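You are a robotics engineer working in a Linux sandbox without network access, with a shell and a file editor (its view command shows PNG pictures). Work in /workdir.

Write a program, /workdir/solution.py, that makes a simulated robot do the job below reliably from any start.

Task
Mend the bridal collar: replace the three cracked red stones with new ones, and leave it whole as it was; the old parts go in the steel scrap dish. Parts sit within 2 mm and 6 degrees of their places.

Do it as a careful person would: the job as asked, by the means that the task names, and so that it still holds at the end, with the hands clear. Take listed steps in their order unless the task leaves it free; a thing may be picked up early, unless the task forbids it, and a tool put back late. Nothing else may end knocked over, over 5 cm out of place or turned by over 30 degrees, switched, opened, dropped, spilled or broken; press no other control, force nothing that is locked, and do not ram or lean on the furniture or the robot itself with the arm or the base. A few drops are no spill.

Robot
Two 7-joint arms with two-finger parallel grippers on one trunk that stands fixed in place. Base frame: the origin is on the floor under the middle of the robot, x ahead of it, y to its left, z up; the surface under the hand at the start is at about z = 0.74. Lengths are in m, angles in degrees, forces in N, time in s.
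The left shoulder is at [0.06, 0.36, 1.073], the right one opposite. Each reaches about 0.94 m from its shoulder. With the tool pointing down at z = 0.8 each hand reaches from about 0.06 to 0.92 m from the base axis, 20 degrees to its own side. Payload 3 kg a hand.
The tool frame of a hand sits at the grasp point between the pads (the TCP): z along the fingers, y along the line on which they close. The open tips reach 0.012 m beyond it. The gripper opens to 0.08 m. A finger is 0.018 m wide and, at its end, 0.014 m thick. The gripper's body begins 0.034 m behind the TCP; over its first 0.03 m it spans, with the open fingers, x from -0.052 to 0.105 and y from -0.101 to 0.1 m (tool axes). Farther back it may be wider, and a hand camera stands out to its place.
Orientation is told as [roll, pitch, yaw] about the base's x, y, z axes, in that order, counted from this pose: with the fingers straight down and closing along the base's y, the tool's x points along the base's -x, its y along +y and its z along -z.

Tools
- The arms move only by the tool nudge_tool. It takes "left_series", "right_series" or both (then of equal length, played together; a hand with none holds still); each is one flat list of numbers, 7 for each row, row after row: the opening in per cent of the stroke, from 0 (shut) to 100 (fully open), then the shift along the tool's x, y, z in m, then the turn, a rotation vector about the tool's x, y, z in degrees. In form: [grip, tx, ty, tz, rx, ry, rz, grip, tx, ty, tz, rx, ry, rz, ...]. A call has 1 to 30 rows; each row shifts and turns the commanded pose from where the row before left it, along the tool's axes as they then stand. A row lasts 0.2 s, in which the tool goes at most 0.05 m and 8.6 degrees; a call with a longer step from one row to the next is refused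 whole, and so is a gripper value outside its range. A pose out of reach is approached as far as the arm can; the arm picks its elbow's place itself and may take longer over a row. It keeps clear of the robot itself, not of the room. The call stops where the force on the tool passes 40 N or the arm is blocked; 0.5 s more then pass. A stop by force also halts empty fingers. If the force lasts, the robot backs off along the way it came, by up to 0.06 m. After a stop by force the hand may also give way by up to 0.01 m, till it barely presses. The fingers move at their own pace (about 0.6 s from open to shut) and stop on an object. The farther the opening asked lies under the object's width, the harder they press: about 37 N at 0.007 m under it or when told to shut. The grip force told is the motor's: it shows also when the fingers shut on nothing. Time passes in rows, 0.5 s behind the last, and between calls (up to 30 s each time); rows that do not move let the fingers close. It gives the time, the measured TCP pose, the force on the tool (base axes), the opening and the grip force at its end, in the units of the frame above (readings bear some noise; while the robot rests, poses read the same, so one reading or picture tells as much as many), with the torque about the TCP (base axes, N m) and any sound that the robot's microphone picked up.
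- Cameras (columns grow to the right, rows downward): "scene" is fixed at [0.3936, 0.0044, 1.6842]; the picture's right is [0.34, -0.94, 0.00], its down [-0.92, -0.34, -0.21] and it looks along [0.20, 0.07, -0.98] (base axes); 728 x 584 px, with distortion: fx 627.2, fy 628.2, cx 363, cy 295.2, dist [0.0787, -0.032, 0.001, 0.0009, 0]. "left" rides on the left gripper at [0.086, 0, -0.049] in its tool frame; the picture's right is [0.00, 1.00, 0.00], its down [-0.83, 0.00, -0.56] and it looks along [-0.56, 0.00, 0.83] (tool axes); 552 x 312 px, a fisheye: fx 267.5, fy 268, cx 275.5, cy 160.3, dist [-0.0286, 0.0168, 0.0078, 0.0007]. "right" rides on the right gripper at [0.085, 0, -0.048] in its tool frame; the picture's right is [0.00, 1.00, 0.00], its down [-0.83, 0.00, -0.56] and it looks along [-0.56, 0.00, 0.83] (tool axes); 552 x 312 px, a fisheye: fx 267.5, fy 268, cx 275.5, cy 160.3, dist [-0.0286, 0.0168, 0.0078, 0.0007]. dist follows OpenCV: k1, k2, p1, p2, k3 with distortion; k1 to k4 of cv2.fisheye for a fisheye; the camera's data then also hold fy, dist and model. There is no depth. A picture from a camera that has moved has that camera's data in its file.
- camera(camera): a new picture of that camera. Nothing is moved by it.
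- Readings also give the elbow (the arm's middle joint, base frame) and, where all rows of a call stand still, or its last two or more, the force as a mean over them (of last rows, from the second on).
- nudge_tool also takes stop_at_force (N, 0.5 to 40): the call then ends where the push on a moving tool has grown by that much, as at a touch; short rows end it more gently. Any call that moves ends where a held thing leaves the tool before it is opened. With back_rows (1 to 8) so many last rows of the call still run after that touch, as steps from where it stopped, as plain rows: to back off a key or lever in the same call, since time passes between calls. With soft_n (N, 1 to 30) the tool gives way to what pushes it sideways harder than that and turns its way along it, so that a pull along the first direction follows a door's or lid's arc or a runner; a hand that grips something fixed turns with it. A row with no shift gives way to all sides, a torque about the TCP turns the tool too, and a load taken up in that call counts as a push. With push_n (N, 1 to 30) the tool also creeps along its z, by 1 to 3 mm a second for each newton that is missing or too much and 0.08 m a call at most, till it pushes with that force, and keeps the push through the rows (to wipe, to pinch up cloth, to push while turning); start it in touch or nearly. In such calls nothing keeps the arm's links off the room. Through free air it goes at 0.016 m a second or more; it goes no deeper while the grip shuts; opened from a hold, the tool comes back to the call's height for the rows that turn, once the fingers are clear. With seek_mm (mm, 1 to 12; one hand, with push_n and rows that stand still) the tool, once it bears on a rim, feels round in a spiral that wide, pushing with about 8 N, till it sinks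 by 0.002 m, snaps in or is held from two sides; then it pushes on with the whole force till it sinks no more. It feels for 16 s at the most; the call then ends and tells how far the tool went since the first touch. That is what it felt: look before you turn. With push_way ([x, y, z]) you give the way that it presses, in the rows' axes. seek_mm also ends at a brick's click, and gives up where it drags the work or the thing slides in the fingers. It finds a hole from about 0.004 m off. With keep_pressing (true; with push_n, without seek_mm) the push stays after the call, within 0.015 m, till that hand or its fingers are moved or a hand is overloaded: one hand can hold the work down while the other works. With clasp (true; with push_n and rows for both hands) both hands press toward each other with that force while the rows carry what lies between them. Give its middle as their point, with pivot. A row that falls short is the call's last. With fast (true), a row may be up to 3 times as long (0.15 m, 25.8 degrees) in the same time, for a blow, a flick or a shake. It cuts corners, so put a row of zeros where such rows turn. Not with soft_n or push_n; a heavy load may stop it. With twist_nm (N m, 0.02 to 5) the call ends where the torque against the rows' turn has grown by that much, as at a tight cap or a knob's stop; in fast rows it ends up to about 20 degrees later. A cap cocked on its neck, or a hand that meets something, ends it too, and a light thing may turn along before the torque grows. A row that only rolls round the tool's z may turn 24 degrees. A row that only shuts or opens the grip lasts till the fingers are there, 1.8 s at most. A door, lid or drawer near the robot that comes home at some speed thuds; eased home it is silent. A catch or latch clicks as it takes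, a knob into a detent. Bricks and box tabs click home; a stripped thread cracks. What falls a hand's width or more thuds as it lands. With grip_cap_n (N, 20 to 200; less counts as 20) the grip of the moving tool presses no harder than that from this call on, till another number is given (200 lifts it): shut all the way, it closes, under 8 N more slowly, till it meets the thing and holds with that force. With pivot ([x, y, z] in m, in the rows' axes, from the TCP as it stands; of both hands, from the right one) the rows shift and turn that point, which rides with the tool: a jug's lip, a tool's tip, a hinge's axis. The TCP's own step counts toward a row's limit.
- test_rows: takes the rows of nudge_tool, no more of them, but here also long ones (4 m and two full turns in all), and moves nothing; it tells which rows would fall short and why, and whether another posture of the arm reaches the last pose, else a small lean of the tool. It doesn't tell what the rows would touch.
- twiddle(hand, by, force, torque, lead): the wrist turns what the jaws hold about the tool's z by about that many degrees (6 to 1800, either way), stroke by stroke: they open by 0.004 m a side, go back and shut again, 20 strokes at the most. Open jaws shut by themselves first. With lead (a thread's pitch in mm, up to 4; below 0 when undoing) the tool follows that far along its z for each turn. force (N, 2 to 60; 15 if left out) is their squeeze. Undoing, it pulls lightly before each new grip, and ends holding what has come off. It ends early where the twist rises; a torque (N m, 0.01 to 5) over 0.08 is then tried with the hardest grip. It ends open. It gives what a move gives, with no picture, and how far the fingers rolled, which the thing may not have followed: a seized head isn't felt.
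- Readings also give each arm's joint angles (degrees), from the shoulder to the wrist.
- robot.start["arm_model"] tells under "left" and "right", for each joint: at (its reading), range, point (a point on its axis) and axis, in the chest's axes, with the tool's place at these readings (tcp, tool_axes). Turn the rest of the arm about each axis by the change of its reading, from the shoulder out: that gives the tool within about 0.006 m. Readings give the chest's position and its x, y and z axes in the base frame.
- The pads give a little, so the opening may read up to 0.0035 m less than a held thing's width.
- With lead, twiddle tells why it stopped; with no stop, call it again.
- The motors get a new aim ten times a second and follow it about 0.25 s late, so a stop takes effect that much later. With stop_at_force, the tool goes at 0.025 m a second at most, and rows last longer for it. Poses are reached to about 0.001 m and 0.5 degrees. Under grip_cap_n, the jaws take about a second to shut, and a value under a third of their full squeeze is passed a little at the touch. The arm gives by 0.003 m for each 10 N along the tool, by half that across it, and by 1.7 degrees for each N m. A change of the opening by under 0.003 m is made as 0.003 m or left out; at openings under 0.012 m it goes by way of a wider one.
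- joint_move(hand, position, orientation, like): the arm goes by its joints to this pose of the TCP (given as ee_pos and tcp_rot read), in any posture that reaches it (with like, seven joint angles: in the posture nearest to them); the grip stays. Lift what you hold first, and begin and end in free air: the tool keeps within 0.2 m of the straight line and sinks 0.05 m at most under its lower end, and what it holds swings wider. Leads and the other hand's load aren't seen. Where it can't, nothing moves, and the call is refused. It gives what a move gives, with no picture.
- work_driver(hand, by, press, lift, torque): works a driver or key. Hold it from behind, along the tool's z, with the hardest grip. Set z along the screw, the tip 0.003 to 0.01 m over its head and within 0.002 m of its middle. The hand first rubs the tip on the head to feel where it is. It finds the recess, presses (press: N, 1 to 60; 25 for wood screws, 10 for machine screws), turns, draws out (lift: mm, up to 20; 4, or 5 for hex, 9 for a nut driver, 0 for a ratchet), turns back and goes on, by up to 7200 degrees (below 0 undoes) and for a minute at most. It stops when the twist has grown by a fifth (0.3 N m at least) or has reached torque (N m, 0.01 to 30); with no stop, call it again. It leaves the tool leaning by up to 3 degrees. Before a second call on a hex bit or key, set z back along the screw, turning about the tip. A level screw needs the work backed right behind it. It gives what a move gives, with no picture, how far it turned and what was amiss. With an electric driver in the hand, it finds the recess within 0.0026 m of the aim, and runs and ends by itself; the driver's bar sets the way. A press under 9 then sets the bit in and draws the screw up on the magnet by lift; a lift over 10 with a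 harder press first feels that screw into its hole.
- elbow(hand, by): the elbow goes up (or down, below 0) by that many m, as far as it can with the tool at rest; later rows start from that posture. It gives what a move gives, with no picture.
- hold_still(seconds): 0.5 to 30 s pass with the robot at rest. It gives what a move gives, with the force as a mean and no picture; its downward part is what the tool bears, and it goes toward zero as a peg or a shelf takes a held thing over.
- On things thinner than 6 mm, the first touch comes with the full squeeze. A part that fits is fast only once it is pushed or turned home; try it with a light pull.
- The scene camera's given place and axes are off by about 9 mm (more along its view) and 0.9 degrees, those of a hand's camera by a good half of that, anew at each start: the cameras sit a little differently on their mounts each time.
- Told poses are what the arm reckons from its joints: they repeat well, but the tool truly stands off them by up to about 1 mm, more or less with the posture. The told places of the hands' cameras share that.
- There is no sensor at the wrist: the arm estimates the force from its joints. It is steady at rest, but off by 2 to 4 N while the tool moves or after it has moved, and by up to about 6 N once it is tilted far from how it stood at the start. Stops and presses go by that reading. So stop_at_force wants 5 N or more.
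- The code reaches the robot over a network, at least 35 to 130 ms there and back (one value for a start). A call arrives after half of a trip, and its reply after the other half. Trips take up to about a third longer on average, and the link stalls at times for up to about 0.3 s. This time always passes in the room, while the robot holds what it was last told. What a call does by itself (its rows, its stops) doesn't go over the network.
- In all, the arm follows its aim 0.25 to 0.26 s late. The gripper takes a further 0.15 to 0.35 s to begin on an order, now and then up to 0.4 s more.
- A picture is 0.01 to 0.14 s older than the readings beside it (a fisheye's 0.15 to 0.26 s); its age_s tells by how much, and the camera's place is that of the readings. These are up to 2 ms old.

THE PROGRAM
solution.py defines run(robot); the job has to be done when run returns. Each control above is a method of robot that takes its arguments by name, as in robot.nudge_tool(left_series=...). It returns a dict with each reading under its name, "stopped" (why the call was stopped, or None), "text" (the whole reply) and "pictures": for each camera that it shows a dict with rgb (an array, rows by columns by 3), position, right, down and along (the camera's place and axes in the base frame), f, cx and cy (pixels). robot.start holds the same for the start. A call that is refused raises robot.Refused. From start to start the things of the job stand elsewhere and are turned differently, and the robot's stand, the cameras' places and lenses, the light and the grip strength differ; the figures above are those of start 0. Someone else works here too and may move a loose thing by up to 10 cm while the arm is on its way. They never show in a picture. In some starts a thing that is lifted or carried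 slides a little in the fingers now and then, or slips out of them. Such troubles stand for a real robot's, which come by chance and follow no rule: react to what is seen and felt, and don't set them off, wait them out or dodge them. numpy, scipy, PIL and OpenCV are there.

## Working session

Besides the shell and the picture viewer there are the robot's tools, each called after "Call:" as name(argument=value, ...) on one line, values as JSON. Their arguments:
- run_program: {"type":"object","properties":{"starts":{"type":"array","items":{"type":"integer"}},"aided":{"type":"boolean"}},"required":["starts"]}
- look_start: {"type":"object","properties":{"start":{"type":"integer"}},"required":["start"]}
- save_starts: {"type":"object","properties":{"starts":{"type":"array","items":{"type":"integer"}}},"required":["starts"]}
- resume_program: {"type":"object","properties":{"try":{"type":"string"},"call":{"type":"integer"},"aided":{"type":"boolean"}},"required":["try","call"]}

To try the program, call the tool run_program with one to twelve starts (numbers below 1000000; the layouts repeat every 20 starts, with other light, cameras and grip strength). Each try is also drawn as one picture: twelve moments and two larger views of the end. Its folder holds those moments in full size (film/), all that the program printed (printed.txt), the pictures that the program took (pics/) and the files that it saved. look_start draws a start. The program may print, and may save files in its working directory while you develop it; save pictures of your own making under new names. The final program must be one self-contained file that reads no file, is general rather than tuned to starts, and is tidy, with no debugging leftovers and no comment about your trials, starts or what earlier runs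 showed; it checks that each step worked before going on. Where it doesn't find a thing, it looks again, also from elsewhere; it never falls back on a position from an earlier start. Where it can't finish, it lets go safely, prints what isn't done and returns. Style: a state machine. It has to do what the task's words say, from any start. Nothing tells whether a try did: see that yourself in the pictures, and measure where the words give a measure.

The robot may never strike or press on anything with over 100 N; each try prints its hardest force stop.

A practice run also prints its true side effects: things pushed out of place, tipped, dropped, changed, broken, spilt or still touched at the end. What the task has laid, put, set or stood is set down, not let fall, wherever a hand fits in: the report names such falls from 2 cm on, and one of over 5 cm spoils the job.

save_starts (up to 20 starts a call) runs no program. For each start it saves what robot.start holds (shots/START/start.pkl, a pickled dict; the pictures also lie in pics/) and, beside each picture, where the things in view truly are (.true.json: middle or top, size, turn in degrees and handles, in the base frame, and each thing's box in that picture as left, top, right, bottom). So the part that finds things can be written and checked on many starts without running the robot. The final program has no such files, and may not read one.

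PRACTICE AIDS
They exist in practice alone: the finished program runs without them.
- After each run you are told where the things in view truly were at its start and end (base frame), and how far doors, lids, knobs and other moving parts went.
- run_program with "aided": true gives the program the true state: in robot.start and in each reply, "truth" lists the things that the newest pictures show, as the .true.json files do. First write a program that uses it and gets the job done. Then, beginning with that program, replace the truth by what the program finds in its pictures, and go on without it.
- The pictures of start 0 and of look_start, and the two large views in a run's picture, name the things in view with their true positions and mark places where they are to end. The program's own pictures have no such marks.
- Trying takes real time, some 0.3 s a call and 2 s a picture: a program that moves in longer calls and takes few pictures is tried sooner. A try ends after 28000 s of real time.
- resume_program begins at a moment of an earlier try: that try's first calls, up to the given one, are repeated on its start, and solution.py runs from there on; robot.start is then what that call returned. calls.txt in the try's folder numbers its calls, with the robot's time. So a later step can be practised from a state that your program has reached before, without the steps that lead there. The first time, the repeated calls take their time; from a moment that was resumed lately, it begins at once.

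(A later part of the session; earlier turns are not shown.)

```bash
cd /workdir; cat src/d_job.py; cat dev/harness.py
```

```text
# ---------------------------------------------------------------- the job

class State(Enum):
    SURVEY = auto()         # map the bench from above
    CALIBRATE = auto()      # find how a camera sits on its hand
    INSPECT = auto()        # look closely at the red slots and into the dish
    CHOOSE = auto()         # decide what is to be done next
    PULL = auto()           # rock a stone out of the collar
    SCRAP = auto()          # set a cracked stone down in the dish
    EXAMINE = auto()        # find what a loose stone is and how it lies
    PICK = auto()           # take it up
    STAGE = auto()          # set it down on the table, nearer to upright and in reach of both arms
    INSERT = auto()         # put a new stone into its seat
    PRESS = auto()          # click it home
    RECOVER = auto()        # free the hand after a setback
    DONE = auto()


class Job:
    """The state machine: each state is the method of its name, and returns the next state."""

    def __init__(self, robot):
        self.bench = Bench()
        self.rig = Rig(robot, self.bench)
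        self.troubles = (Setback, robot.Refused)
        self.slot = self.stone = None       # what is being worked on
        self.pulled = set()                 # slots that have lost their cracked stones
        self.misses = []                    # places where a close look found no stone
        self.inspected = False              # nothing has been touched since the last inspection

    @property
    def arm(self):
        return self.rig.arm

    def run(self):
        state, setbacks = State.SURVEY, 0
        for _ in range(MOST_STEPS):
            if state is State.DONE or setbacks > MOST_SETBACKS:
                break
            try:
                state = getattr(self, state.name.lower())()
            except self.troubles as trouble:
                print(f"{state.name.capitalize()}: {trouble}.")
                state, setbacks = State.RECOVER, setbacks + 1
                self.rig.swing = 0.3 * np.sin(2.4 * setbacks)
        self.withdraw()
        self.report(state)

    # ------------------------------------------------------------ looking

    def survey(self):
        rig, bench, looks = self.rig, self.bench, []
        for arm in sorted(rig.arms, key=lambda arm: arm is not rig.arm):
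            rig.use(arm)
            looks += [(arm, rig.view(np.array([x, 0.22 * arm.side, BOARD]), 0.35, (18, 0))) for x in (0.47, 0.63)]
        views = [view for _, view in looks]
        dark = [1 - view.warm for view in views]
        board = find_box(Box("board", (0.122, 0.314), BOARD, BOARD), views, dark, np.array([0.62, 0]), 0.3)
        for arm, view in looks[1::2]:
            colour = board_colour(view, board)
            arm.camera.gains = arm.camera.gains * colour.mean() / colour
        views = [View(arm.camera, *view.taken) for arm, view in looks]
        bench.board, bench.collar = board, find_collar(views, board.pose, 0.25)
        if not all(arm.calibrated for arm in rig.arms):
            return State.CALIBRATE
        warm, steel = [view.warm for view in views], [steeliness(view, board) for view in views]
        bench.block = find_box(Box("block", (0.042, 0.058), BOARD + 0.012, BOARD), views, warm, board.pose, 0.35)
        bench.dish = find_box(Box("dish", (0.045, 0.055), BOARD + 0.018, BOARD + 0.018), views, steel, board.pose, 0.4)
        bench.loose = []
        for spot in (spot for view in views for spot in spot_stones(view, bench, board.pose, 0.48)):
            if (-0.33 < board.local(spot)[0] < board.half[0] + 0.015 and bench.dish.distance(spot) > 0
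                    and all(norm((stone.middle - spot)[:2]) > 0.018 for stone in bench.loose)):
                bench.loose.append(Stone(at_height(spot, bench.floor(spot) + HALF)))
        return State.CHOOSE

    def calibrate(self):
        rig, bench = self.rig, self.bench
        waiting = [arm for arm in rig.arms if not arm.calibrated]
        arm = rig.arm if rig.arm in waiting else waiting[0]
        rig.use(arm)
        views = [rig.view(bench.collar.middle(), 0.2)]
        bench.collar = find_collar(views, bench.collar.pose, 0.05)
        target = bench.collar.middle()
        home = unit((SHOULDER[arm.hand] - target)[:2])
        aside = arm.side * np.array([-home[1], home[0]])
        for distance, lean, yaw in ((0.16, -20 * aside, 0), (0.17, 15 * (home + aside), 0), (0.16, 25 * home, -70),
                                    (0.15, 0 * home, -90), (0.16, 0 * home, -150), (0.16, 30 * home, -150)):
            views.append(rig.view(target, distance, lean, yaw * arm.side))
        arm.camera, bench.collar = calibrate(arm.camera, views, bench.collar)
        arm.calibrated = True
        return State.CALIBRATE if len(waiting) > 1 else State.SURVEY

    def inspect(self):
        rig, bench, shares = self.rig, self.bench, {}
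        for slot in RED_SLOTS:
            rig.use(rig.best_arm(bench.collar.seat(slot)))
            views = [rig.peer(bench.collar.seat(slot), [-0.03, aside, 0.115]) for aside in (0.025, -0.025)]
            self.track_collar(views)
            stone = Stone(bench.collar.seat(slot), UP)
            kind = kind_of(views, stone)
            if kind == "unknown":
                raise Setback(f"slot {slot} isn't in view")
            if kind != "other":
                shares[slot] = crack_share(gem_faces(views, stone))
        self.pulled |= set(RED_SLOTS) - set(shares)
        if self.pulled:
            rig.use(rig.best_arm(bench.dish.middle()))
            self.look_into_dish()
        worst = sorted(shares, key=shares.get, reverse=True)[:max(CRACKED - len(bench.scrap), 0)]
        for slot in RED_SLOTS:
            if slot not in shares:
                bench.slots[slot] = "empty"
            elif slot in worst and shares[slot] > CRACK_LEVEL:
                bench.slots[slot] = "cracked"
            else:
                bench.slots[slot] = "placed" if bench.slots.get(slot) in ("empty", "placed") else "sound"
        self.inspected = True
        return State.CHOOSE

    def examine(self):
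        rig, bench, known = self.rig, self.bench, self.stone
        rig.use(rig.best_arm(known.middle, self.goal(known)))
        offsets = [-0.03, 0.07, 0.115], [-0.09, 0, 0.095], [-0.03, -0.07, 0.115]
        views = [rig.peer(known.middle, offset) for offset in offsets]
        spots = [spot for view in views for spot in spot_stones(view, bench, known.middle, 0.015)[:1]]
        stone = fit_stone(views, at_height(np.mean(spots or [known.middle], 0), known.middle[2]), bench.collar)
        if stone is None:
            self.misses.append(known.middle)
            raise Setback("no stone lies where one was expected")
        known.middle, known.axis = stone.middle, stone.axis
        for resting in np.array([TABLE, BOARD]) + stone.rest_height():
            if abs(resting - stone.middle[2]) < 0.0025:
                known.middle = at_height(stone.middle, resting)
        if bench.block.distance(stone.middle) < 0.04:
            bench.block = trim_box(bench.block, views, [view.warm for view in views])
        if known.kind == "unknown":
            known.kind = "new" if stone.kind == "cracked" and not self.strays() else stone.kind
        return State.PICK if known.kind in self.wanted() else State.CHOOSE

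    def track_collar(self, views):
        """Bring the collar's pose up to date; returns the slots whose gems show."""
        gems = [gem for view in views for gem in find_gems(view)]
        collar, pairs = fit_collar(snap_collar(self.bench.collar, gems)[0], gems)
        if len(pairs) < 2:
            raise Setback("the collar isn't where it was")
        self.bench.collar = collar
        return [slot for slot, _ in pairs]

    def look_into_dish(self):
        """Bring the dish's pose up to date, and the places in it at which stones lie."""
        bench = self.bench
        view = self.rig.peer(bench.dish.middle(), [-0.002, 0, 0.125])
        dish = bench.dish = follow_dish(bench.dish, view)
        spots = [dish.local(spot) for spot in spot_stones(view, bench, dish.pose, 0.06) if dish.distance(spot) < 0]
        bench.scrap = spots[:len(self.pulled)]

    def hover_over(self, slot):
        """Bring the hand over a slot, following the collar; returns the last view and the slots whose gems show."""
        for _ in range(3):
            seat = self.bench.collar.seat(slot)
            tool = seat_tool(self.arm, self.bench, slot)
            self.rig.travel(at_height(seat, HOVER + DEPTH), tool, None if self.arm.held else AJAR)
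            view = self.arm.look()
            shown = self.track_collar([view])
            if norm(self.bench.collar.seat(slot) - seat) < 0.004:
                return view, shown
        raise Setback("the collar doesn't keep its place")

    # ------------------------------------------------------------ deciding

    def strays(self):
        """How many cracked stones are neither in the collar nor in the dish."""
        return max(CRACKED - len(self.bench.scrap) - len(self.bench.slots_that_are("cracked")), 0)

    def wanted(self):
        """The kinds of loose stone that there is work for."""
        kinds = ["cracked"] * bool(self.strays()) + ["new"] * bool(self.bench.slots_that_are("empty"))
        return kinds + ["unknown"] if kinds else []

    def goal(self, stone):
        empty = self.bench.slots_that_are("empty")
        return self.bench.collar.seat(empty[0]) if empty and stone.kind != "cracked" else self.bench.dish.middle()

    def choose(self):
        bench = self.bench

        def doubt(stone):
            misses = sum(norm((place - stone.middle)[:2]) < 0.015 for place in self.misses)
            return misses + 2 * (bench.block.distance(stone.middle) < 0), stone.kind == "unknown"

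        stones = [stone for stone in bench.loose if stone.kind in self.wanted()]
        if not bench.slots:
            return State.INSPECT
        if bench.slots_that_are("placed"):
            self.slot = bench.slots_that_are("placed")[0]
            return State.PRESS
        if stones:
            self.stone = min(stones, key=doubt)
            return State.EXAMINE
        if bench.slots_that_are("cracked") and not self.wanted():
            self.slot = bench.slots_that_are("cracked")[0]
            return State.PULL
        if not self.inspected:
            return State.INSPECT
        if self.wanted():
            raise Setback("a stone is missing")
        return State.DONE

    def onward(self):
        """Where the stone in the hand goes next."""
        arm, held = self.arm, self.arm.held
        goal = self.goal(held)
        if arm.stretch(goal) > EASY_REACH and self.rig.best_arm(goal) is not arm:
            return State.STAGE
        if held.kind == "cracked":
            return State.SCRAP
        return State.INSERT if held.kind == "new" and held.axis[2] < -0.99 else State.STAGE

    # ------------------------------------------------------------ handling

    def pull(self):
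        rig, bench, slot = self.rig, self.bench, self.slot
        self.inspected, cracked = False, bench.slots[slot] == "cracked"
        rig.use(rig.best_arm(bench.collar.seat(slot), bench.dish.middle()))
        self.expect_stone_in(slot)
        arm, seat = rig.arm, bench.collar.seat(slot)
        if arm.lower(seat + DEPTH * UP) > 0.002:
            raise Setback("the fingers don't get round the stone")
        arm.sounds.clear()
        arm.grasp(Stone(seat, UP, "cracked" if cracked else "new"))
        tcp, tool = arm.tcp, arm.tool
        if not self.rock(seat, -bench.collar.outward(slot)) and (cracked or arm.sounds):
            arm.go(tcp, tool, step=0.002)
            arm.set_fingers(AJAR)
            raise Setback("the stone doesn't come out")
        bench.slots[slot] = "empty"
        self.pulled.add(slot)
        arm.go(at_height(tcp, HOVER + DEPTH), tool, step=0.005)
        if slot in self.track_collar([arm.look()]):
            bench.slots[slot] = "cracked" if cracked else "placed"
            raise Setback("the stone is still in its slot")
        return self.onward() if cracked else State.STAGE

    def rock(self, seat, inward):
        """Lever the held stone over the edge of its seat till it pops out, and lift it a little; True if it did."""
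        arm = self.arm
        edge, tip = seat + 0.0085 * inward - 0.004 * UP, turn(np.cross(UP, inward) * np.radians(2))
        for _ in range(7):
            arm.go(edge + tip @ (arm.tcp - edge) + 0.0006 * UP, tip @ arm.tool, rest=0)
            if arm.sounds[-1:] == ["pop"]:
                arm.go(arm.tcp + 0.006 * UP, step=0.003, rest=0)
                if arm.sounds[-1] == "pop":
                    return True
                arm.go(arm.tcp - 0.006 * UP, step=0.003, rest=0)
        return False

    def expect_stone_in(self, slot):
        if slot not in self.hover_over(slot)[1]:
            self.bench.slots[slot] = "empty"
            self.pulled.add(slot)
            raise Setback(f"no stone shows in slot {slot}")

    def scrap(self):
        self.look_into_dish()
        before = len(self.bench.scrap)
        tcp, tool = scrap_pose(self.arm, self.bench)
        self.rig.travel(at_height(tcp, HOVER + DEPTH), tool)
        self.set_down(tcp)
        self.look_into_dish()
        if len(self.bench.scrap) <= before:
            raise Setback("the stone doesn't show in the dish")
        return State.CHOOSE

    def pick(self):
        bench, arm, stone = self.bench, self.arm, self.stone
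        self.inspected = False
        upright = stone.axis[2] > 0.96
        tcp, tool = grasp_pose(arm, bench, stone, not upright and stone.kind != "cracked")
        in_hand = (stone.middle - tcp) @ tool
        self.rig.travel(tcp + (HOVER - stone.middle[2]) * UP, tool, AJAR)
        view = arm.look()
        shift = follow_stone(view, stone, bench.collar, np.eye(3)[:2]) if upright else None
        if shift is not None:
            stone.middle = stone.middle + shift
        elif not shows_stone(view, stone):
            raise Setback("the stone isn't where it was")
        if arm.lower(stone.middle - arm.tool @ in_hand) > 0.003:
            raise Setback("the fingers don't get round the stone")
        arm.grasp(stone)
        bench.loose.remove(stone)
        arm.rise()
        return self.onward()

    def stage(self):
        board, kind = self.bench.board, self.arm.held.kind
        spots = grid(-board.half[0] - np.array([0.08, 0.12]), np.linspace(-0.3, 0.3, 13)).reshape(-1, 2)
        tcp, tool = staging_pose(self.rig, board.place(spots, TABLE))
        self.rig.travel(tcp + (HOVER - TABLE - HALF) * UP, tool)
        self.bench.loose.insert(0, Stone(self.set_down(tcp), None, kind))
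        return State.CHOOSE

    def set_down(self, tcp):
        """Lower the held stone till it rests, let go and rise; returns where it was left."""
        arm = self.arm
        if arm.lower(tcp, 0.0007) > 0.008:
            raise Setback("something is in the way under the stone")
        place = arm.load().middle
        arm.set_fingers(AJAR)
        arm.rise()
        return place

    def insert(self):
        bench, arm = self.bench, self.arm
        self.slot = bench.slots_that_are("empty")[0]
        view, shown = self.hover_over(self.slot)
        if self.slot in shown:
            bench.slots.clear()
            raise Setback("the slot isn't empty")
        slid = follow_stone(view, arm.load(), bench.collar, arm.tool.T[:1], gem_only=True)
        if slid is None or norm(slid) > 0.002:
            raise Setback("the stone has slid in the fingers")
        arm.sounds.clear()
        if arm.lower(bench.collar.seat(self.slot) - arm.tool @ arm.held.middle, 0.0005) > 0.0025:
            raise Setback("the stone doesn't go into its seat")
        arm.set_fingers(AJAR)
        bench.slots[self.slot] = "placed"
        arm.rise()
        return self.note_click() or State.PRESS

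    def press(self):
        rig, bench = self.rig, self.bench
        self.inspected = False
        if self.arm.stretch(bench.collar.seat(self.slot)) > EASY_REACH:
            rig.use(rig.best_arm(bench.collar.seat(self.slot)))
        self.expect_stone_in(self.slot)
        arm = rig.arm
        arm.sounds.clear()
        arm.set_fingers(0)
        arm.go(bench.collar.seat(self.slot) + (HALF + TIP + 0.0035) * UP, step=0.005, rest=3)
        free = arm.force
        for _ in range(16):
            push = arm.force - free
            if arm.sounds or push[2] > 30:
                break
            arm.go(arm.tcp + at_height(0.00025 * push, -0.0015), rest=2)    # gives way sideways as it presses
        arm.go(arm.tcp + 0.03 * UP, step=0.005)
        return self.note_click() or State.PULL

    def note_click(self):
        """If the last sound was a stone clicking home, its slot is done."""
        if self.arm.sounds[-1:] != ["snap"]:
            return None
        self.bench.slots[self.slot] = "sound"
        return State.CHOOSE

    # ------------------------------------------------------------ mending matters, and ending

    def recover(self):
        arm = self.arm
        self.inspected = False
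        if not arm.held:
            arm.set_fingers(max(arm.opening, AJAR, min(arm.gap + 0.006, STROKE)))
        arm.rise()
        if arm.held:
            self.stage()
        return State.SURVEY

    def withdraw(self):
        """Set down what is still held, and take both hands clear."""
        for arm in sorted(self.rig.arms, key=lambda arm: arm is not self.arm):
            with suppress(*self.troubles):
                if arm.held:
                    arm.lower(at_height(arm.tcp, TABLE + TIP))
                    arm.set_fingers(AJAR)
                arm.rise()
            with suppress(*self.troubles):
                self.rig.park(arm)

    def report(self, state):
        if state is State.DONE:
            print("The collar is mended, and the cracked stones are in the dish.")
            return
        open_slots = {slot: what for slot, what in self.bench.slots.items() if what != "sound"}
        print(f"Not done: {len(self.bench.scrap)} of {CRACKED} cracked stones are in the dish;",
              f"slots still to be mended: {open_slots}." if self.bench.slots else "the collar wasn't inspected.")


def run(robot):
    Job(robot).run()


# ======== dev harness
import sys, pickle, time, traceback
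LOG=[]; DEV={'state':'','truth':[]}
_look=Arm.look; _read=Arm.read; _follow_stone=follow_stone; _fit_stone=fit_stone; _lower=Arm.lower; _track=Job.track_collar
def r1(v,k=1000): return np.round(np.asarray(v,float)*k,1).tolist()
def note(*a): print('   ',*a,file=OUT); OUT.flush()
def near(p,names=('red stone','cracked red stone','pink stone','purple stone')):
    L=[t for t in DEV['truth'] if t['name'] in names]
    return min(L,key=lambda t:norm(np.array(t['centre'])-p)) if L else None
def look(s):
    rep=s.robot.camera(camera=s.hand); pic=rep['pictures'][s.hand]; DEV['truth']=rep.get('truth',[])
    LOG.append(dict(state=DEV['state'],hand=s.hand,jpg=cv2.imencode('.png',pic['rgb'])[1],pic={k:pic[k] for k in pic if k!='rgb'},tcp=s.tcp,tool=s.tool,gap=s.gap,cam=(s.camera.lens,s.camera.axes,s.camera.gains),truth=DEV['truth'],t=DEV.get('t'),
        collar=DEV['job'].bench.collar and DEV['job'].bench.collar.pose,held=s.held and (s.held.middle,s.held.axis),slot=DEV['job'].slot))
    return View(s.camera,pic,s.tcp,s.tool,s.gap)
def read(s,rep):
    _read(s,rep); DEV['t']=rep['time_s']; DEV[s.hand]=max(DEV.get(s.hand,0),abs(s.elbow[1])); DEV['q']=rep[s.hand+'_joint angles']
    h=[l for l in rep['text'].splitlines() if l.startswith('heard')]
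    if h or rep['stopped']: note(rep['time_s'],h,(rep['stopped'] or '')[:75],r1(s.tcp),s.force.tolist(),'gap',s.gap)
def follow_stone(view,stone,col,shifts,gem_only=False):
    o=_follow_stone(view,stone,col,shifts,gem_only); t=near(stone.middle)
    note('follow #%d'%(len(LOG)-1),o is not None and r1(o),'true',t and (r1(np.array(t['centre'])-stone.middle),t.get('tilt'))); return o
def fit_stone(views,guess,col):
    o=_fit_stone(views,guess,col); t=near(guess)
    note('fit #%d'%(len(LOG)-1),o and (r1(o.middle),round(o.tilt()),o.kind,round(float(crack_share(gem_faces(views,o))),2)),'true',t and (t['name'],r1(t['centre']),t.get('tilt'))); return o
def lower(s,tcp,past=0.0):
    o=_lower(s,tcp,past); b=s.bearings(s.tool)
    note('lower',s.hand,r1(tcp),'off',r1(s.tcp-tcp),'yaw/lean',np.degrees(b).round().tolist(),'held',s.held and r1(s.held.middle),'F',s.force.tolist(),'q',DEV['q']); return o
def track(s,views):
    old=s.bench.collar; o=_track(s,views); c=s.bench.collar
    e=[r1((np.array(t['centre'])-p)[:2]) for k,p in enumerate(c.seat(range(9))) for t in [near(p,('red stone','cracked red stone','green stone','white stone'))] if t and norm(np.array(t['centre'])-p)<0.006 and s.slot is not None and abs(k-s.slot)==1]
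    if DEV['state']!='INSPECT': note('track #%d'%(len(LOG)-1),s.slot,o,'moved',r1(abs(c.seat(range(9))-old.seat(range(9))).max()),'err',e)
    return o
_cs=crack_share
Arm.look=look; Arm.read=read; Arm.lower=lower; Job.track_collar=track
def wrapstate(name):
    f=getattr(Job,name.lower())
    def g(s):
        DEV['state']=name; t0=time.process_time()
        if name!='CHOOSE': print(name,'t=%s #%d'%(DEV.get('t'),len(LOG)),s.arm.hand,file=OUT)
        try: o=f(s)
        except s.troubles as e: print('  !! SETBACK',name,e,'#%d'%(len(LOG)-1),file=OUT); raise
        b=s.bench
        if name=='SURVEY' and b.dish: note('board',r1(b.board.pose),'collar',r1(b.collar.pose),'dish',r1(b.dish.pose),'block',r1(b.block.pose),[r1(t['centre']) for t in DEV['truth'] if t['name']=='stone holder'],'loose',[r1(x.middle) for x in b.loose])
        if name=='SCRAP': note('dish',r1(b.dish.pose),[r1(t['top']) for t in DEV['truth'] if t['name']=='dish'],[r1(x) for x in b.scrap])
        if name=='EXAMINE' and b.block.distance(s.stone.middle)<0.04: note('block',r1(b.block.pose),[(r1(t['centre']),t['yaw']) for t in DEV['truth'] if t['name']=='stone holder'])
        if name=='INSPECT': note(b.slots,len(b.scrap))
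        if time.process_time()-t0>5: note('cpu %.1f'%(time.process_time()-t0))
        return o
    setattr(Job,name.lower(),g)
for st in State:
    if st is not State.DONE: wrapstate(st.name)
def run(robot):
    global OUT
    OUT=open('out.txt','w'); globals()['MOST_SETBACKS']=6; globals()['MOST_STEPS']=130
    try:
        DEV['job']=job=Job(robot); job.run()
    except Exception: traceback.print_exc(file=OUT); print(traceback.format_exc()[-600:])
    print('END t=%s'%DEV.get('t'),'elbows',DEV['left'],DEV['right'],file=OUT); OUT.close()
    pickle.dump(LOG,open('log.pkl','wb'))
```

Call:
run_program(starts=[0,8,1], aided=true)

```text
start 0: the program ran to its end; ended at 364 s after 279 calls; force stops 0; side effects: none; picture: runs/016_start0/film.png
truly, at the start (base frame, m): bridal collar middle [0.606, 0.028, 0.752], turned -110.0 degrees; red stone middle [0.651, 0.105, 0.76], turned -110.0 degrees; white stone middle [0.618, 0.109, 0.76], turned -110.0 degrees; red stone middle [0.572, 0.374, 0.748], turned -128.0 degrees; green stone middle [0.558, 0.08, 0.76], turned -110.0 degrees; red stone middle [0.509, 0.253, 0.757], turned 153.0 degrees; green stone middle [0.536, 0.018, 0.76], turned -110.0 degrees; red stone middle [0.544, -0.014, 0.76], turned -110.0 degrees; white stone middle [0.563, -0.042, 0.76], turned -110.0 degrees; red stone middle [0.557, 0.317, 0.757], turned -76.0 degrees; cracked red stone middle [0.585, 0.101, 0.76], turned -110.0 degrees; cracked red stone middle [0.541, 0.051, 0.76], turned -110.0 degrees; cracked red stone middle [0.591, -0.06, 0.76], turned -110.0 degrees; dish top [0.595, -0.167, 0.753], turned -90.0 degrees; steel scrap dish middle [0.595, -0.167, 0.758], turned -90.0 degrees; pink stone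 middle [0.572, 0.243, 0.765], turned 90.0 degrees
truly, at the end (base frame, m): bridal collar middle [0.606, 0.029, 0.752], turned -110.0 degrees; red stone middle [0.651, 0.106, 0.76], turned -110.0 degrees; white stone middle [0.618, 0.11, 0.76], turned -110.0 degrees; red stone middle [0.591, -0.059, 0.76], turned -50.0 degrees; green stone middle [0.559, 0.081, 0.76], turned -110.0 degrees; red stone middle [0.541, 0.053, 0.76], turned 39.0 degrees; green stone middle [0.536, 0.019, 0.76], turned -110.0 degrees; red stone middle [0.544, -0.013, 0.76], turned -110.0 degrees; white stone middle [0.563, -0.041, 0.76], turned -110.0 degrees; red stone middle [0.585, 0.102, 0.76], turned 40.0 degrees; cracked red stone middle [0.595, -0.167, 0.761], turned 135.0 degrees; cracked red stone middle [0.594, -0.139, 0.761], turned -86.0 degrees; cracked red stone middle [0.596, -0.195, 0.761], turned -178.0 degrees; dish top [0.595, -0.167, 0.753], turned -90.0 degrees; pink stone middle [0.572, 0.242, 0.765], turned 90.0 degrees; stone holder middle [0.592, 0.243, 0.755], turned -90.0 degrees
The collar is mended, and the cracked stones are in the dish.

start 8: the program ran to its end; ended at 1289 s after 813 calls; force stops 0; side effects: none; picture: runs/016_start8/film.png
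truly, at the start (base frame, m): bridal collar middle [0.662, 0.062, 0.752], turned -93.0 degrees; red stone middle [0.683, 0.149, 0.76], turned -93.0 degrees; white stone middle [0.65, 0.143, 0.76], turned -93.0 degrees; red stone middle [0.479, 0.206, 0.748], turned 34.0 degrees; green stone middle [0.602, 0.098, 0.76], turned -93.0 degrees; red stone middle [0.613, 0.165, 0.758], turned 37.0 degrees; green stone middle [0.599, 0.032, 0.76], turned -93.0 degrees; red stone middle [0.616, 0.003, 0.76], turned -93.0 degrees; white stone middle [0.642, -0.017, 0.76], turned -93.0 degrees; red stone middle [0.52, 0.357, 0.757], turned 29.0 degrees; cracked red stone middle [0.621, 0.125, 0.76], turned -93.0 degrees; cracked red stone middle [0.594, 0.065, 0.76], turned -93.0 degrees; cracked red stone middle [0.675, -0.026, 0.76], turned -93.0 degrees; dish top [0.59, -0.151, 0.753], turned -91.0 degrees; pink stone middle [0.58, 0.259, 0.765], turned 89.0 degrees; steel scrap dish middle [0.59, -0.151, 0.758], turned -91.0 degrees
truly, at the end (base frame, m): bridal collar middle [0.662, 0.061, 0.752], turned -92.0 degrees; red stone middle [0.68, 0.149, 0.76], turned -92.0 degrees; white stone middle [0.647, 0.142, 0.76], turned -92.0 degrees; red stone middle [0.394, 0.167, 0.748], turned 137.0 degrees; green stone middle [0.6, 0.096, 0.76], turned -92.0 degrees; red stone middle [0.619, 0.124, 0.76], turned -12.0 degrees; green stone middle [0.598, 0.03, 0.76], turned -92.0 degrees; red stone middle [0.616, 0.002, 0.76], turned -92.0 degrees; white stone middle [0.643, -0.018, 0.76], turned -92.0 degrees; red stone middle [0.593, 0.064, 0.76], turned -58.0 degrees; cracked red stone middle [0.589, -0.179, 0.761], turned 131.0 degrees; cracked red stone middle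 [0.591, -0.151, 0.761], turned -92.0 degrees; cracked red stone middle [0.591, -0.124, 0.761], turned -179.0 degrees; dish top [0.59, -0.151, 0.753], turned -91.0 degrees; pink stone middle [0.58, 0.259, 0.765], turned 89.0 degrees; stone holder middle [0.6, 0.259, 0.755], turned -91.0 degrees
Insert: the stone has slid in the fingers.
Insert: the stone has slid in the fingers.
Insert: the stone doesn't go into its seat.
Not done: 3 of 3 cracked stones are in the dish; slots still to be mended: {8: 'empty'}.

start 1: the program ran to its end; ended at 1180 s after 748 calls; force stops 0; side effects: none; picture: runs/016_start1/film.png
truly, at the start (base frame, m): bridal collar middle [0.706, 0.084, 0.752], turned -83.0 degrees; red stone middle [0.711, 0.173, 0.76], turned -83.0 degrees; white stone middle [0.679, 0.162, 0.76], turned -83.0 degrees; red stone middle [0.656, 0.432, 0.748], turned 177.0 degrees; green stone middle [0.64, 0.109, 0.76], turned -83.0 degrees; red stone middle [0.738, 0.331, 0.757], turned 90.0 degrees; green stone middle [0.648, 0.044, 0.76], turned -83.0 degrees; red stone middle [0.67, 0.018, 0.76], turned -83.0 degrees; white stone middle [0.699, 0.002, 0.76], turned -83.0 degrees; red stone middle [0.671, 0.378, 0.757], turned -103.0 degrees; cracked red stone middle [0.654, 0.139, 0.76], turned -83.0 degrees; cracked red stone middle [0.637, 0.075, 0.76], turned -83.0 degrees; cracked red stone middle [0.733, -0.001, 0.76], turned -83.0 degrees; dish top [0.64, -0.118, 0.753], turned -91.0 degrees; steel scrap dish middle [0.64, -0.118, 0.758], turned -91.0 degrees; pink stone middle [0.631, 0.292, 0.765], turned 89.0 degrees
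truly, at the end (base frame, m): bridal collar middle [0.704, 0.085, 0.752], turned -83.0 degrees; red stone middle [0.709, 0.175, 0.76], turned -83.0 degrees; white stone middle [0.678, 0.163, 0.76], turned -83.0 degrees; red stone middle [0.48, 0.089, 0.748], turned 161.0 degrees; green stone middle [0.638, 0.11, 0.76], turned -83.0 degrees; red stone middle [0.653, 0.14, 0.76], turned -36.0 degrees; green stone middle [0.647, 0.045, 0.76], turned -83.0 degrees; red stone middle [0.669, 0.019, 0.76], turned -83.0 degrees; white stone middle [0.698, 0.004, 0.76], turned -83.0 degrees; red stone middle [0.443, 0.199, 0.748], turned -68.0 degrees; cracked red stone middle [0.64, -0.119, 0.761], turned -57.0 degrees; cracked red stone middle [0.64, -0.091, 0.761], turned -91.0 degrees; cracked red stone middle [0.732, 0.0, 0.76], turned -83.0 degrees; dish top [0.64, -0.118, 0.753], turned -91.0 degrees; pink stone middle [0.631, 0.292, 0.765], turned 89.0 degrees; stone holder middle [0.651, 0.292, 0.755], turned -91.0 degrees
Insert: the stone doesn't go into its seat.
Not done: 2 of 3 cracked stones are in the dish; slots still to be mended: {4: 'empty', 8: 'cracked'}.
```

```bash
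cd /workdir; cut -c1-230 runs/016_start0/out.txt | head -120
```

```text
SURVEY t=0.0 #0 left
CALIBRATE t=14.1 #4 right
CALIBRATE t=33.0 #11 right
SURVEY t=56.1 #18 left
    board [630.7, 37.8, 6.8] collar [624.2, 23.1, 2798.3] dish [594.3, -166.6, 7.8] block [592.1, 244.8, 4.4] [] loose [[621.7, 225.3, 769.0], [579.7, 243.3, 769.0], [558.7, 318.3, 757.0], [510.7, 253.8, 757.0], [569.2, 372.3, 748
INSPECT t=70.2 #22 right
    {0: 'sound', 2: 'cracked', 4: 'cracked', 6: 'sound', 8: 'cracked'} 0
PULL t=95.8 #32 left
    track #32 2 [2, 3, 4, 6] moved 0.9 err [[0.3, 0.1], [-0.6, 0.3]]
    lower left [585.3, 100.0, 768.5] off [-0.1, -0.1, -0.4] yaw/lean [26.0, 0.0, -0.0] held None F [1.6, -0.3, 1.2] q [21.9, 36.0, 4.1, 117.3, -5.5, 27.1, 56.2]
    105.2 ['heard: pop']  [584.9, 99.8, 769.5] [1.6, 0.1, -0.6] gap 0.0168
    track #33 2 [3, 4] moved 0.8 err [[1.1, -0.2], [0.1, 0.1]]
SCRAP t=108.1 #34 left
    lower left [594.5, -167.2, 769.7] off [0.1, -0.3, -0.3] yaw/lean [-89.0, -0.0, -0.0] held [-0.1, 0.0, 8.7] F [1.2, 0.2, 2.7] q [29.5, 62.9, 22.4, 68.8, -25.3, 52.9, -33.2]
    dish [594.4, -167.4, 12.2] [[595.0, -167.0, 753.0]] [[0.0, 0.0]]
EXAMINE t=127.1 #36 left
    fit #38 ([557.1, 316.8, 757.5], 0, 'new', 0.07) true ('red stone', [557.0, 317.0, 757.0], 0)
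    block [592.0, 242.2, 8.8] [([592.0, 243.0, 755.0], -90.0)]
PICK t=135.9 #39 left
    follow #39 [0.4, 0.3, 0.0] true ([-0.1, 0.2, 0.0], 0)
    lower left [557.5, 317.1, 766.0] off [0.6, 0.7, -0.2] yaw/lean [-90.0, 0.0, -0.0] held None F [-0.5, 0.6, 0.8] q [-11.2, 28.5, 13.1, 134.6, -20.3, 18.6, -70.1]
INSERT t=149.3 #40 left
    track #40 2 [3, 4] moved 0.6 err [[0.6, 0.3], [-0.4, 0.6]]
    follow #40 [-0.1, -0.0, 0.0] true ([-0.5, -0.1, -0.1], 0)
    159.2 [] stopped in row 7 (left hand): the force on the tool changed by as much as w [585.5, 99.9, 769.5] [-0.6, 0.1, -0.3] gap 0.0168
    lower left [584.5, 99.5, 768.4] off [1.0, 0.4, 1.1] yaw/lean [27.0, 0.0, 0.0] held [-0.7, -0.0, 8.9] F [-0.6, 0.1, -0.3] q [29.8, 35.7, -3.2, 117.5, 4.4, 26.9, 50.2]
PRESS t=161.9 #41 left
    track #41 2 [2, 3, 4, 5, 6] moved 0.8 err [[-0.2, -0.0], [-0.0, -0.0]]
    174.0 ['heard: snap']  [585.9, 99.9, 779.8] [-1.06, -0.95, 15.9] gap 0.0
PULL t=176.1 #42 left
    track #42 4 [2, 3, 4, 5] moved 1.7 err [[0.5, 0.9], [0.6, 0.1]]
    lower left [540.4, 51.2, 768.5] off [0.3, 0.0, 0.0] yaw/lean [-110.0, -0.0, 0.0] held None F [1.0, -0.2, 1.6] q [10.5, 36.6, 20.3, 119.9, -26.9, 27.4, -58.7]
    191.4 ['heard: pop']  [543.1, 50.1, 772.6] [0.2, 0.2, -0.9] gap 0.0171
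    track #43 4 [0, 1, 2, 3] moved 0.7 err [[0.9, 0.6], [1.0, 0.7]]
SCRAP t=194.3 #44 left
    lower left [594.3, -140.3, 770.1] off [-0.3, 0.2, 0.2] yaw/lean [-89.0, 0.0, 0.0] held [-0.2, -0.0, 9.1] F [0.2, -0.1, 1.9] q [28.5, 58.2, 19.5, 76.8, -22.0, 48.6, -35.3]
    dish [594.0, -167.9, 10.7] [[595.0, -167.0, 753.0]] [[0.0, 0.0], [-1.2, 30.0]]
EXAMINE t=209.7 #46 left
    fit #48 ([508.8, 253.0, 757.0], 0, 'new', 0.07) true ('red stone', [509.0, 253.0, 757.0], 0)
PICK t=217.9 #49 left
    follow #49 [-0.1, -0.1, 0.0] true ([0.2, -0.0, 0.0], 0)
    lower left [508.8, 252.9, 766.0] off [0.4, 0.3, 1.1] yaw/lean [-0.0, -0.0, -0.0] held None F [0.5, -0.7, 1.3] q [14.6, 24.0, -0.9, 142.5, 1.6, 13.5, 12.1]
INSERT t=227.8 #50 left
    track #50 4 [2, 3] moved 0.8 err [[0.2, -0.1], [0.3, 0.0]]
    follow #50 [0.0, 0.1, -0.0] true ([-0.2, -0.1, 0.0], 0)
    lower left [541.6, 50.8, 769.5] off [-0.3, -0.2, 0.9] yaw/lean [-110.0, -0.0, -0.0] held [0.4, -0.0, 10.0] F [1.5, -1.0, 1.5] q [12.0, 36.2, 19.0, 119.6, -24.4, 27.9, -60.2]
PRESS t=239.9 #51 left
    track #51 4 [0, 2, 3, 4, 5] moved 0.2 err [[0.1, 0.0], [0.1, 0.2]]
    252.0 ['heard: snap']  [541.8, 50.9, 780.0] [-1.67, 2.05, 16.07] gap 0.0
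PULL t=254.2 #52 left
    track #52 8 [4, 5, 6, 7, 8] moved 0.7 err [[0.5, 0.1]]
    lower left [591.8, -60.2, 768.5] off [0.1, -0.4, 0.1] yaw/lean [-21.0, 0.0, -0.0] held None F [-0.1, 0.7, -0.8] q [34.2, 47.5, 4.5, 94.3, -5.2, 38.8, 20.1]
    264.7 ['heard: pop']  [591.6, -60.6, 770.0] [0.5, 0.2, -1.2] gap 0.0164
    track #53 8 [4, 5, 6, 7] moved 0.8 err [[-0.3, -0.7]]
SCRAP t=267.6 #54 left
    lower left [594.8, -194.5, 770.1] off [0.8, -0.3, 0.2] yaw/lean [-90.0, 0.0, -0.0] held [0.1, 0.0, 9.1] F [0.6, -0.1, 3.3] q [36.5, 66.7, 16.1, 59.2, -18.0, 56.4, -36.3]
    dish [594.4, -167.4, 15.1] [[595.0, -167.0, 753.0]] [[0.0, 0.0], [-1.0, 30.0], [1.0, -30.0]]
EXAMINE t=285.1 #56 left
    fit #58 ([572.0, 373.8, 747.5], 0, 'new', 0.07) true ('red stone', [572.0, 374.0, 748.0], 0)
PICK t=294.3 #59 left
    follow #59 [-0.2, -0.6, 0.0] true ([0.0, 0.2, 0.0], 0)
    lower left [571.8, 373.2, 757.0] off [0.1, 0.0, -0.5] yaw/lean [-100.0, -0.0, 0.0] held None F [0.6, 0.4, 0.4] q [-11.7, 30.5, 8.2, 132.2, -13.5, 17.9, -91.6]
INSERT t=308.9 #60 left
    track #60 8 [4, 6, 7] moved 0.3 err [[-0.0, -0.9]]
    follow #60 [-0.8, 0.3, -0.0] true ([-0.2, 0.4, -0.2], 0)
    317.7 [] stopped in row 8 (left hand): the force on the tool changed by as much as w [592.8, -59.9, 769.1] [-0.8, -0.7, 0.9] gap 0.0168
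    lower left [592.4, -60.1, 768.0] off [0.4, 0.2, 1.1] yaw/lean [-21.0, -0.0, 0.0] held [0.1, -0.0, 8.5] F [-0.8, -0.7, 0.9] q [39.3, 47.2, -1.2, 94.7, 1.3, 37.9, 16.1]
PRESS t=320.4 #61 left
    track #61 8 [4, 5, 6, 7, 8] moved 0.7 err [[0.4, 0.4]]
    333.6 ['heard: snap']  [591.5, -59.0, 779.9] [-0.51, 1.8, 14.53] gap 0.0
INSPECT t=335.8 #62 left
    {0: 'sound', 2: 'sound', 4: 'sound', 6: 'sound', 8: 'sound'} 3
END t=363.5 elbows 0.4199 0.3729
```

```bash
cd /workdir; grep -E "^[A-Z]|fit|SETBACK|follow" runs/016_start8/out.txt | cut -c1-170 | head -170
```

```text
SURVEY t=0.0 #0 left
CALIBRATE t=13.5 #4 right
CALIBRATE t=33.1 #11 right
SURVEY t=57.1 #18 left
INSPECT t=71.5 #22 right
PULL t=101.5 #32 left
SCRAP t=117.3 #34 left
EXAMINE t=137.1 #36 left
    fit #38 ([613.8, 164.9, 758.2], 142, 'unknown', 0.0) true ('red stone', [613.0, 165.0, 758.0], 138)
PICK t=145.3 #39 left
STAGE t=157.9 #40 left
EXAMINE t=171.4 #40 left
    fit #42 ([431.0, 107.5, 749.9], 93, 'unknown', 0.0) true ('red stone', [431.0, 108.0, 749.0], 90)
PICK t=179.1 #43 left
STAGE t=194.1 #44 left
EXAMINE t=205.7 #44 left
    fit #46 ([431.2, 107.2, 746.2], 0, 'new', 0.02) true ('red stone', [430.0, 105.0, 748.0], 0)
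PICK t=213.4 #47 left
    follow #47 [-1.3, -2.4, 0.0] true ([-1.2, -2.2, 0.0], 0)
INSERT t=224.8 #48 left
    follow #48 [-2.6, -2.5, 0.0] true ([-0.4, -0.5, -2.9], 0)
  !! SETBACK INSERT the stone has slid in the fingers #48
RECOVER t=226.7 #49 left
STAGE t=227.8 #49 left
SURVEY t=244.1 #49 left
EXAMINE t=257.5 #53 right
    fit #55 ([430.6, 57.2, 748.0], 0, 'new', 0.05) true ('red stone', [430.0, 57.0, 748.0], 0)
PICK t=270.7 #56 left
    follow #56 [-0.6, -0.0, 0.0] true ([-0.6, -0.2, 0.0], 0)
INSERT t=287.4 #57 left
    follow #57 [-0.0, -0.0, 0.0] true ([-0.4, -0.6, 0.2], 0)
PRESS t=303.9 #58 left
PULL t=318.6 #59 left
SCRAP t=339.0 #61 left
EXAMINE t=355.4 #63 left
    fit #65 ([520.2, 357.2, 757.2], 0, 'new', 0.06) true ('red stone', [520.0, 357.0, 757.0], 0)
PICK t=363.8 #66 left
    follow #66 [0.1, -0.2, 0.0] true ([-0.2, -0.2, 0.0], 0)
INSERT t=374.5 #67 left
    follow #67 [0.1, 3.1, -0.0] true ([0.1, 0.0, -1.4], 0)
  !! SETBACK INSERT the stone has slid in the fingers #67
RECOVER t=377.9 #68 left
STAGE t=379.0 #68 left
SURVEY t=391.8 #68 left
EXAMINE t=405.6 #72 right
    fit #74 ([430.4, 57.2, 748.1], 0, 'new', 0.05) true ('red stone', [430.0, 57.0, 748.0], 0)
PICK t=419.6 #75 left
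    follow #75 [0.2, 0.4, 0.0] true ([-0.4, -0.2, 0.0], 0)
INSERT t=434.8 #76 left
    follow #76 [0.1, 1.9, 0.0] true ([0.1, -0.5, -2.0], 0)
  !! SETBACK INSERT the stone doesn't go into its seat #76
RECOVER t=444.6 #77 left
STAGE t=446.0 #77 left
SURVEY t=458.7 #77 left
EXAMINE t=472.4 #81 right
    fit #83 ([430.5, 57.0, 748.1], 0, 'new', 0.02) true ('red stone', [430.0, 57.0, 748.0], 0)
PICK t=485.6 #84 left
    follow #84 [-0.0, -0.0, 0.0] true ([-0.5, -0.0, 0.0], 0)
INSERT t=503.6 #85 left
    follow #85 [-0.0, -0.1, 0.0] true ([-0.2, 0.2, -0.1], 0)
PRESS t=514.6 #86 left
PULL t=529.1 #87 left
SCRAP t=546.0 #89 left
EXAMINE t=564.7 #91 left
    fit #93 ([478.5, 206.0, 749.1], 180, 'unknown', 0.0) true ('red stone', [479.0, 206.0, 748.0], 180)
PICK t=572.6 #94 left
STAGE t=586.7 #95 left
EXAMINE t=600.9 #95 left
    fit #97 ([424.4, 206.3, 749.1], 180, 'unknown', 0.0) true None
PICK t=606.3 #98 left
STAGE t=622.7 #99 left
EXAMINE t=636.5 #99 left
    fit #101 ([386.5, 213.8, 748.4], 180, 'unknown', 0.0) true None
PICK t=641.9 #102 left
STAGE t=654.9 #103 left
EXAMINE t=667.7 #103 left
    fit #105 ([384.7, 153.3, 749.0], 180, 'unknown', 0.0) true ('red stone', [385.0, 154.0, 748.0], 180)
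PICK t=675.4 #106 left
STAGE t=691.6 #107 left
EXAMINE t=703.8 #107 left
    fit #109 ([393.5, 166.6, 749.0], 180, 'unknown', 0.0) true ('red stone', [393.0, 167.0, 748.0], 180)
PICK t=710.1 #110 left
STAGE t=727.0 #111 left
EXAMINE t=740.3 #111 left
    fit #113 ([394.1, 166.9, 749.0], 180, 'unknown', 0.0) true ('red stone', [394.0, 167.0, 748.0], 180)
PICK t=746.7 #114 left
STAGE t=763.9 #115 left
EXAMINE t=776.0 #115 left
    fit #117 ([393.5, 166.1, 748.9], 180, 'unknown', 0.0) true None
PICK t=782.5 #118 left
STAGE t=798.3 #119 left
EXAMINE t=811.5 #119 left
    fit #121 ([392.9, 167.2, 748.7], 180, 'unknown', 0.0) true ('red stone', [393.0, 167.0, 748.0], 180)
PICK t=817.8 #122 left
STAGE t=835.0 #123 left
EXAMINE t=848.4 #123 left
    fit #125 ([392.8, 166.3, 748.7], 180, 'unknown', 0.0) true None
PICK t=854.8 #126 left
STAGE t=870.6 #127 left
EXAMINE t=884.0 #127 left
    fit #129 ([394.2, 167.1, 749.0], 180, 'unknown', 0.0) true None
PICK t=890.5 #130 left
STAGE t=906.2 #131 left
EXAMINE t=919.4 #131 left
    fit #133 ([393.7, 167.4, 748.9], 180, 'unknown', 0.0) true ('red stone', [393.0, 168.0, 748.0], 180)
PICK t=925.7 #134 left
STAGE t=942.5 #135 left
EXAMINE t=956.3 #135 left
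    fit #137 ([391.4, 165.6, 749.2], 180, 'unknown', 0.0) true ('red stone', [392.0, 166.0, 748.0], 180)
PICK t=962.8 #138 left
STAGE t=979.8 #139 left
EXAMINE t=993.5 #139 left
    fit #141 ([393.0, 167.0, 748.8], 180, 'unknown', 0.0) true None
PICK t=999.8 #142 left
STAGE t=1016.0 #143 left
EXAMINE t=1029.4 #143 left
    fit #145 ([391.9, 167.1, 749.0], 180, 'unknown', 0.0) true ('red stone', [392.0, 167.0, 748.0], 180)
PICK t=1035.9 #146 left
STAGE t=1052.9 #147 left
EXAMINE t=1065.2 #147 left
    fit #149 ([392.1, 167.5, 748.9], 180, 'unknown', 0.0) true ('red stone', [392.0, 167.0, 748.0], 180)
PICK t=1071.7 #150 left
STAGE t=1088.8 #151 left
EXAMINE t=1100.8 #151 left
    fit #153 ([392.7, 166.1, 749.1], 180, 'unknown', 0.0) true ('red stone', [393.0, 167.0, 748.0], 180)
PICK t=1107.1 #154 left
STAGE t=1124.2 #155 left
EXAMINE t=1137.9 #155 left
    fit #157 ([393.8, 167.7, 749.1], 180, 'unknown', 0.0) true ('red stone', [394.0, 168.0, 748.0], 180)
PICK t=1144.4 #158 left
STAGE t=1161.4 #159 left
EXAMINE t=1173.9 #159 left
    fit #161 ([393.5, 167.2, 748.6], 180, 'unknown', 0.0) true ('red stone', [393.0, 167.0, 748.0], 180)
PICK t=1180.2 #162 left
STAGE t=1197.6 #163 left
EXAMINE t=1210.2 #163 left
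    fit #165 ([392.8, 167.2, 748.6], 180, 'unknown', 0.0) true ('red stone', [393.0, 167.0, 748.0], 180)
PICK t=1216.7 #166 left
STAGE t=1233.8 #167 left
EXAMINE t=1246.0 #167 left
    fit #169 ([393.7, 166.7, 749.0], 180, 'unknown', 0.0) true None
PICK t=1252.5 #170 left
END t=1288.9 elbows 0.405 0.3821
```

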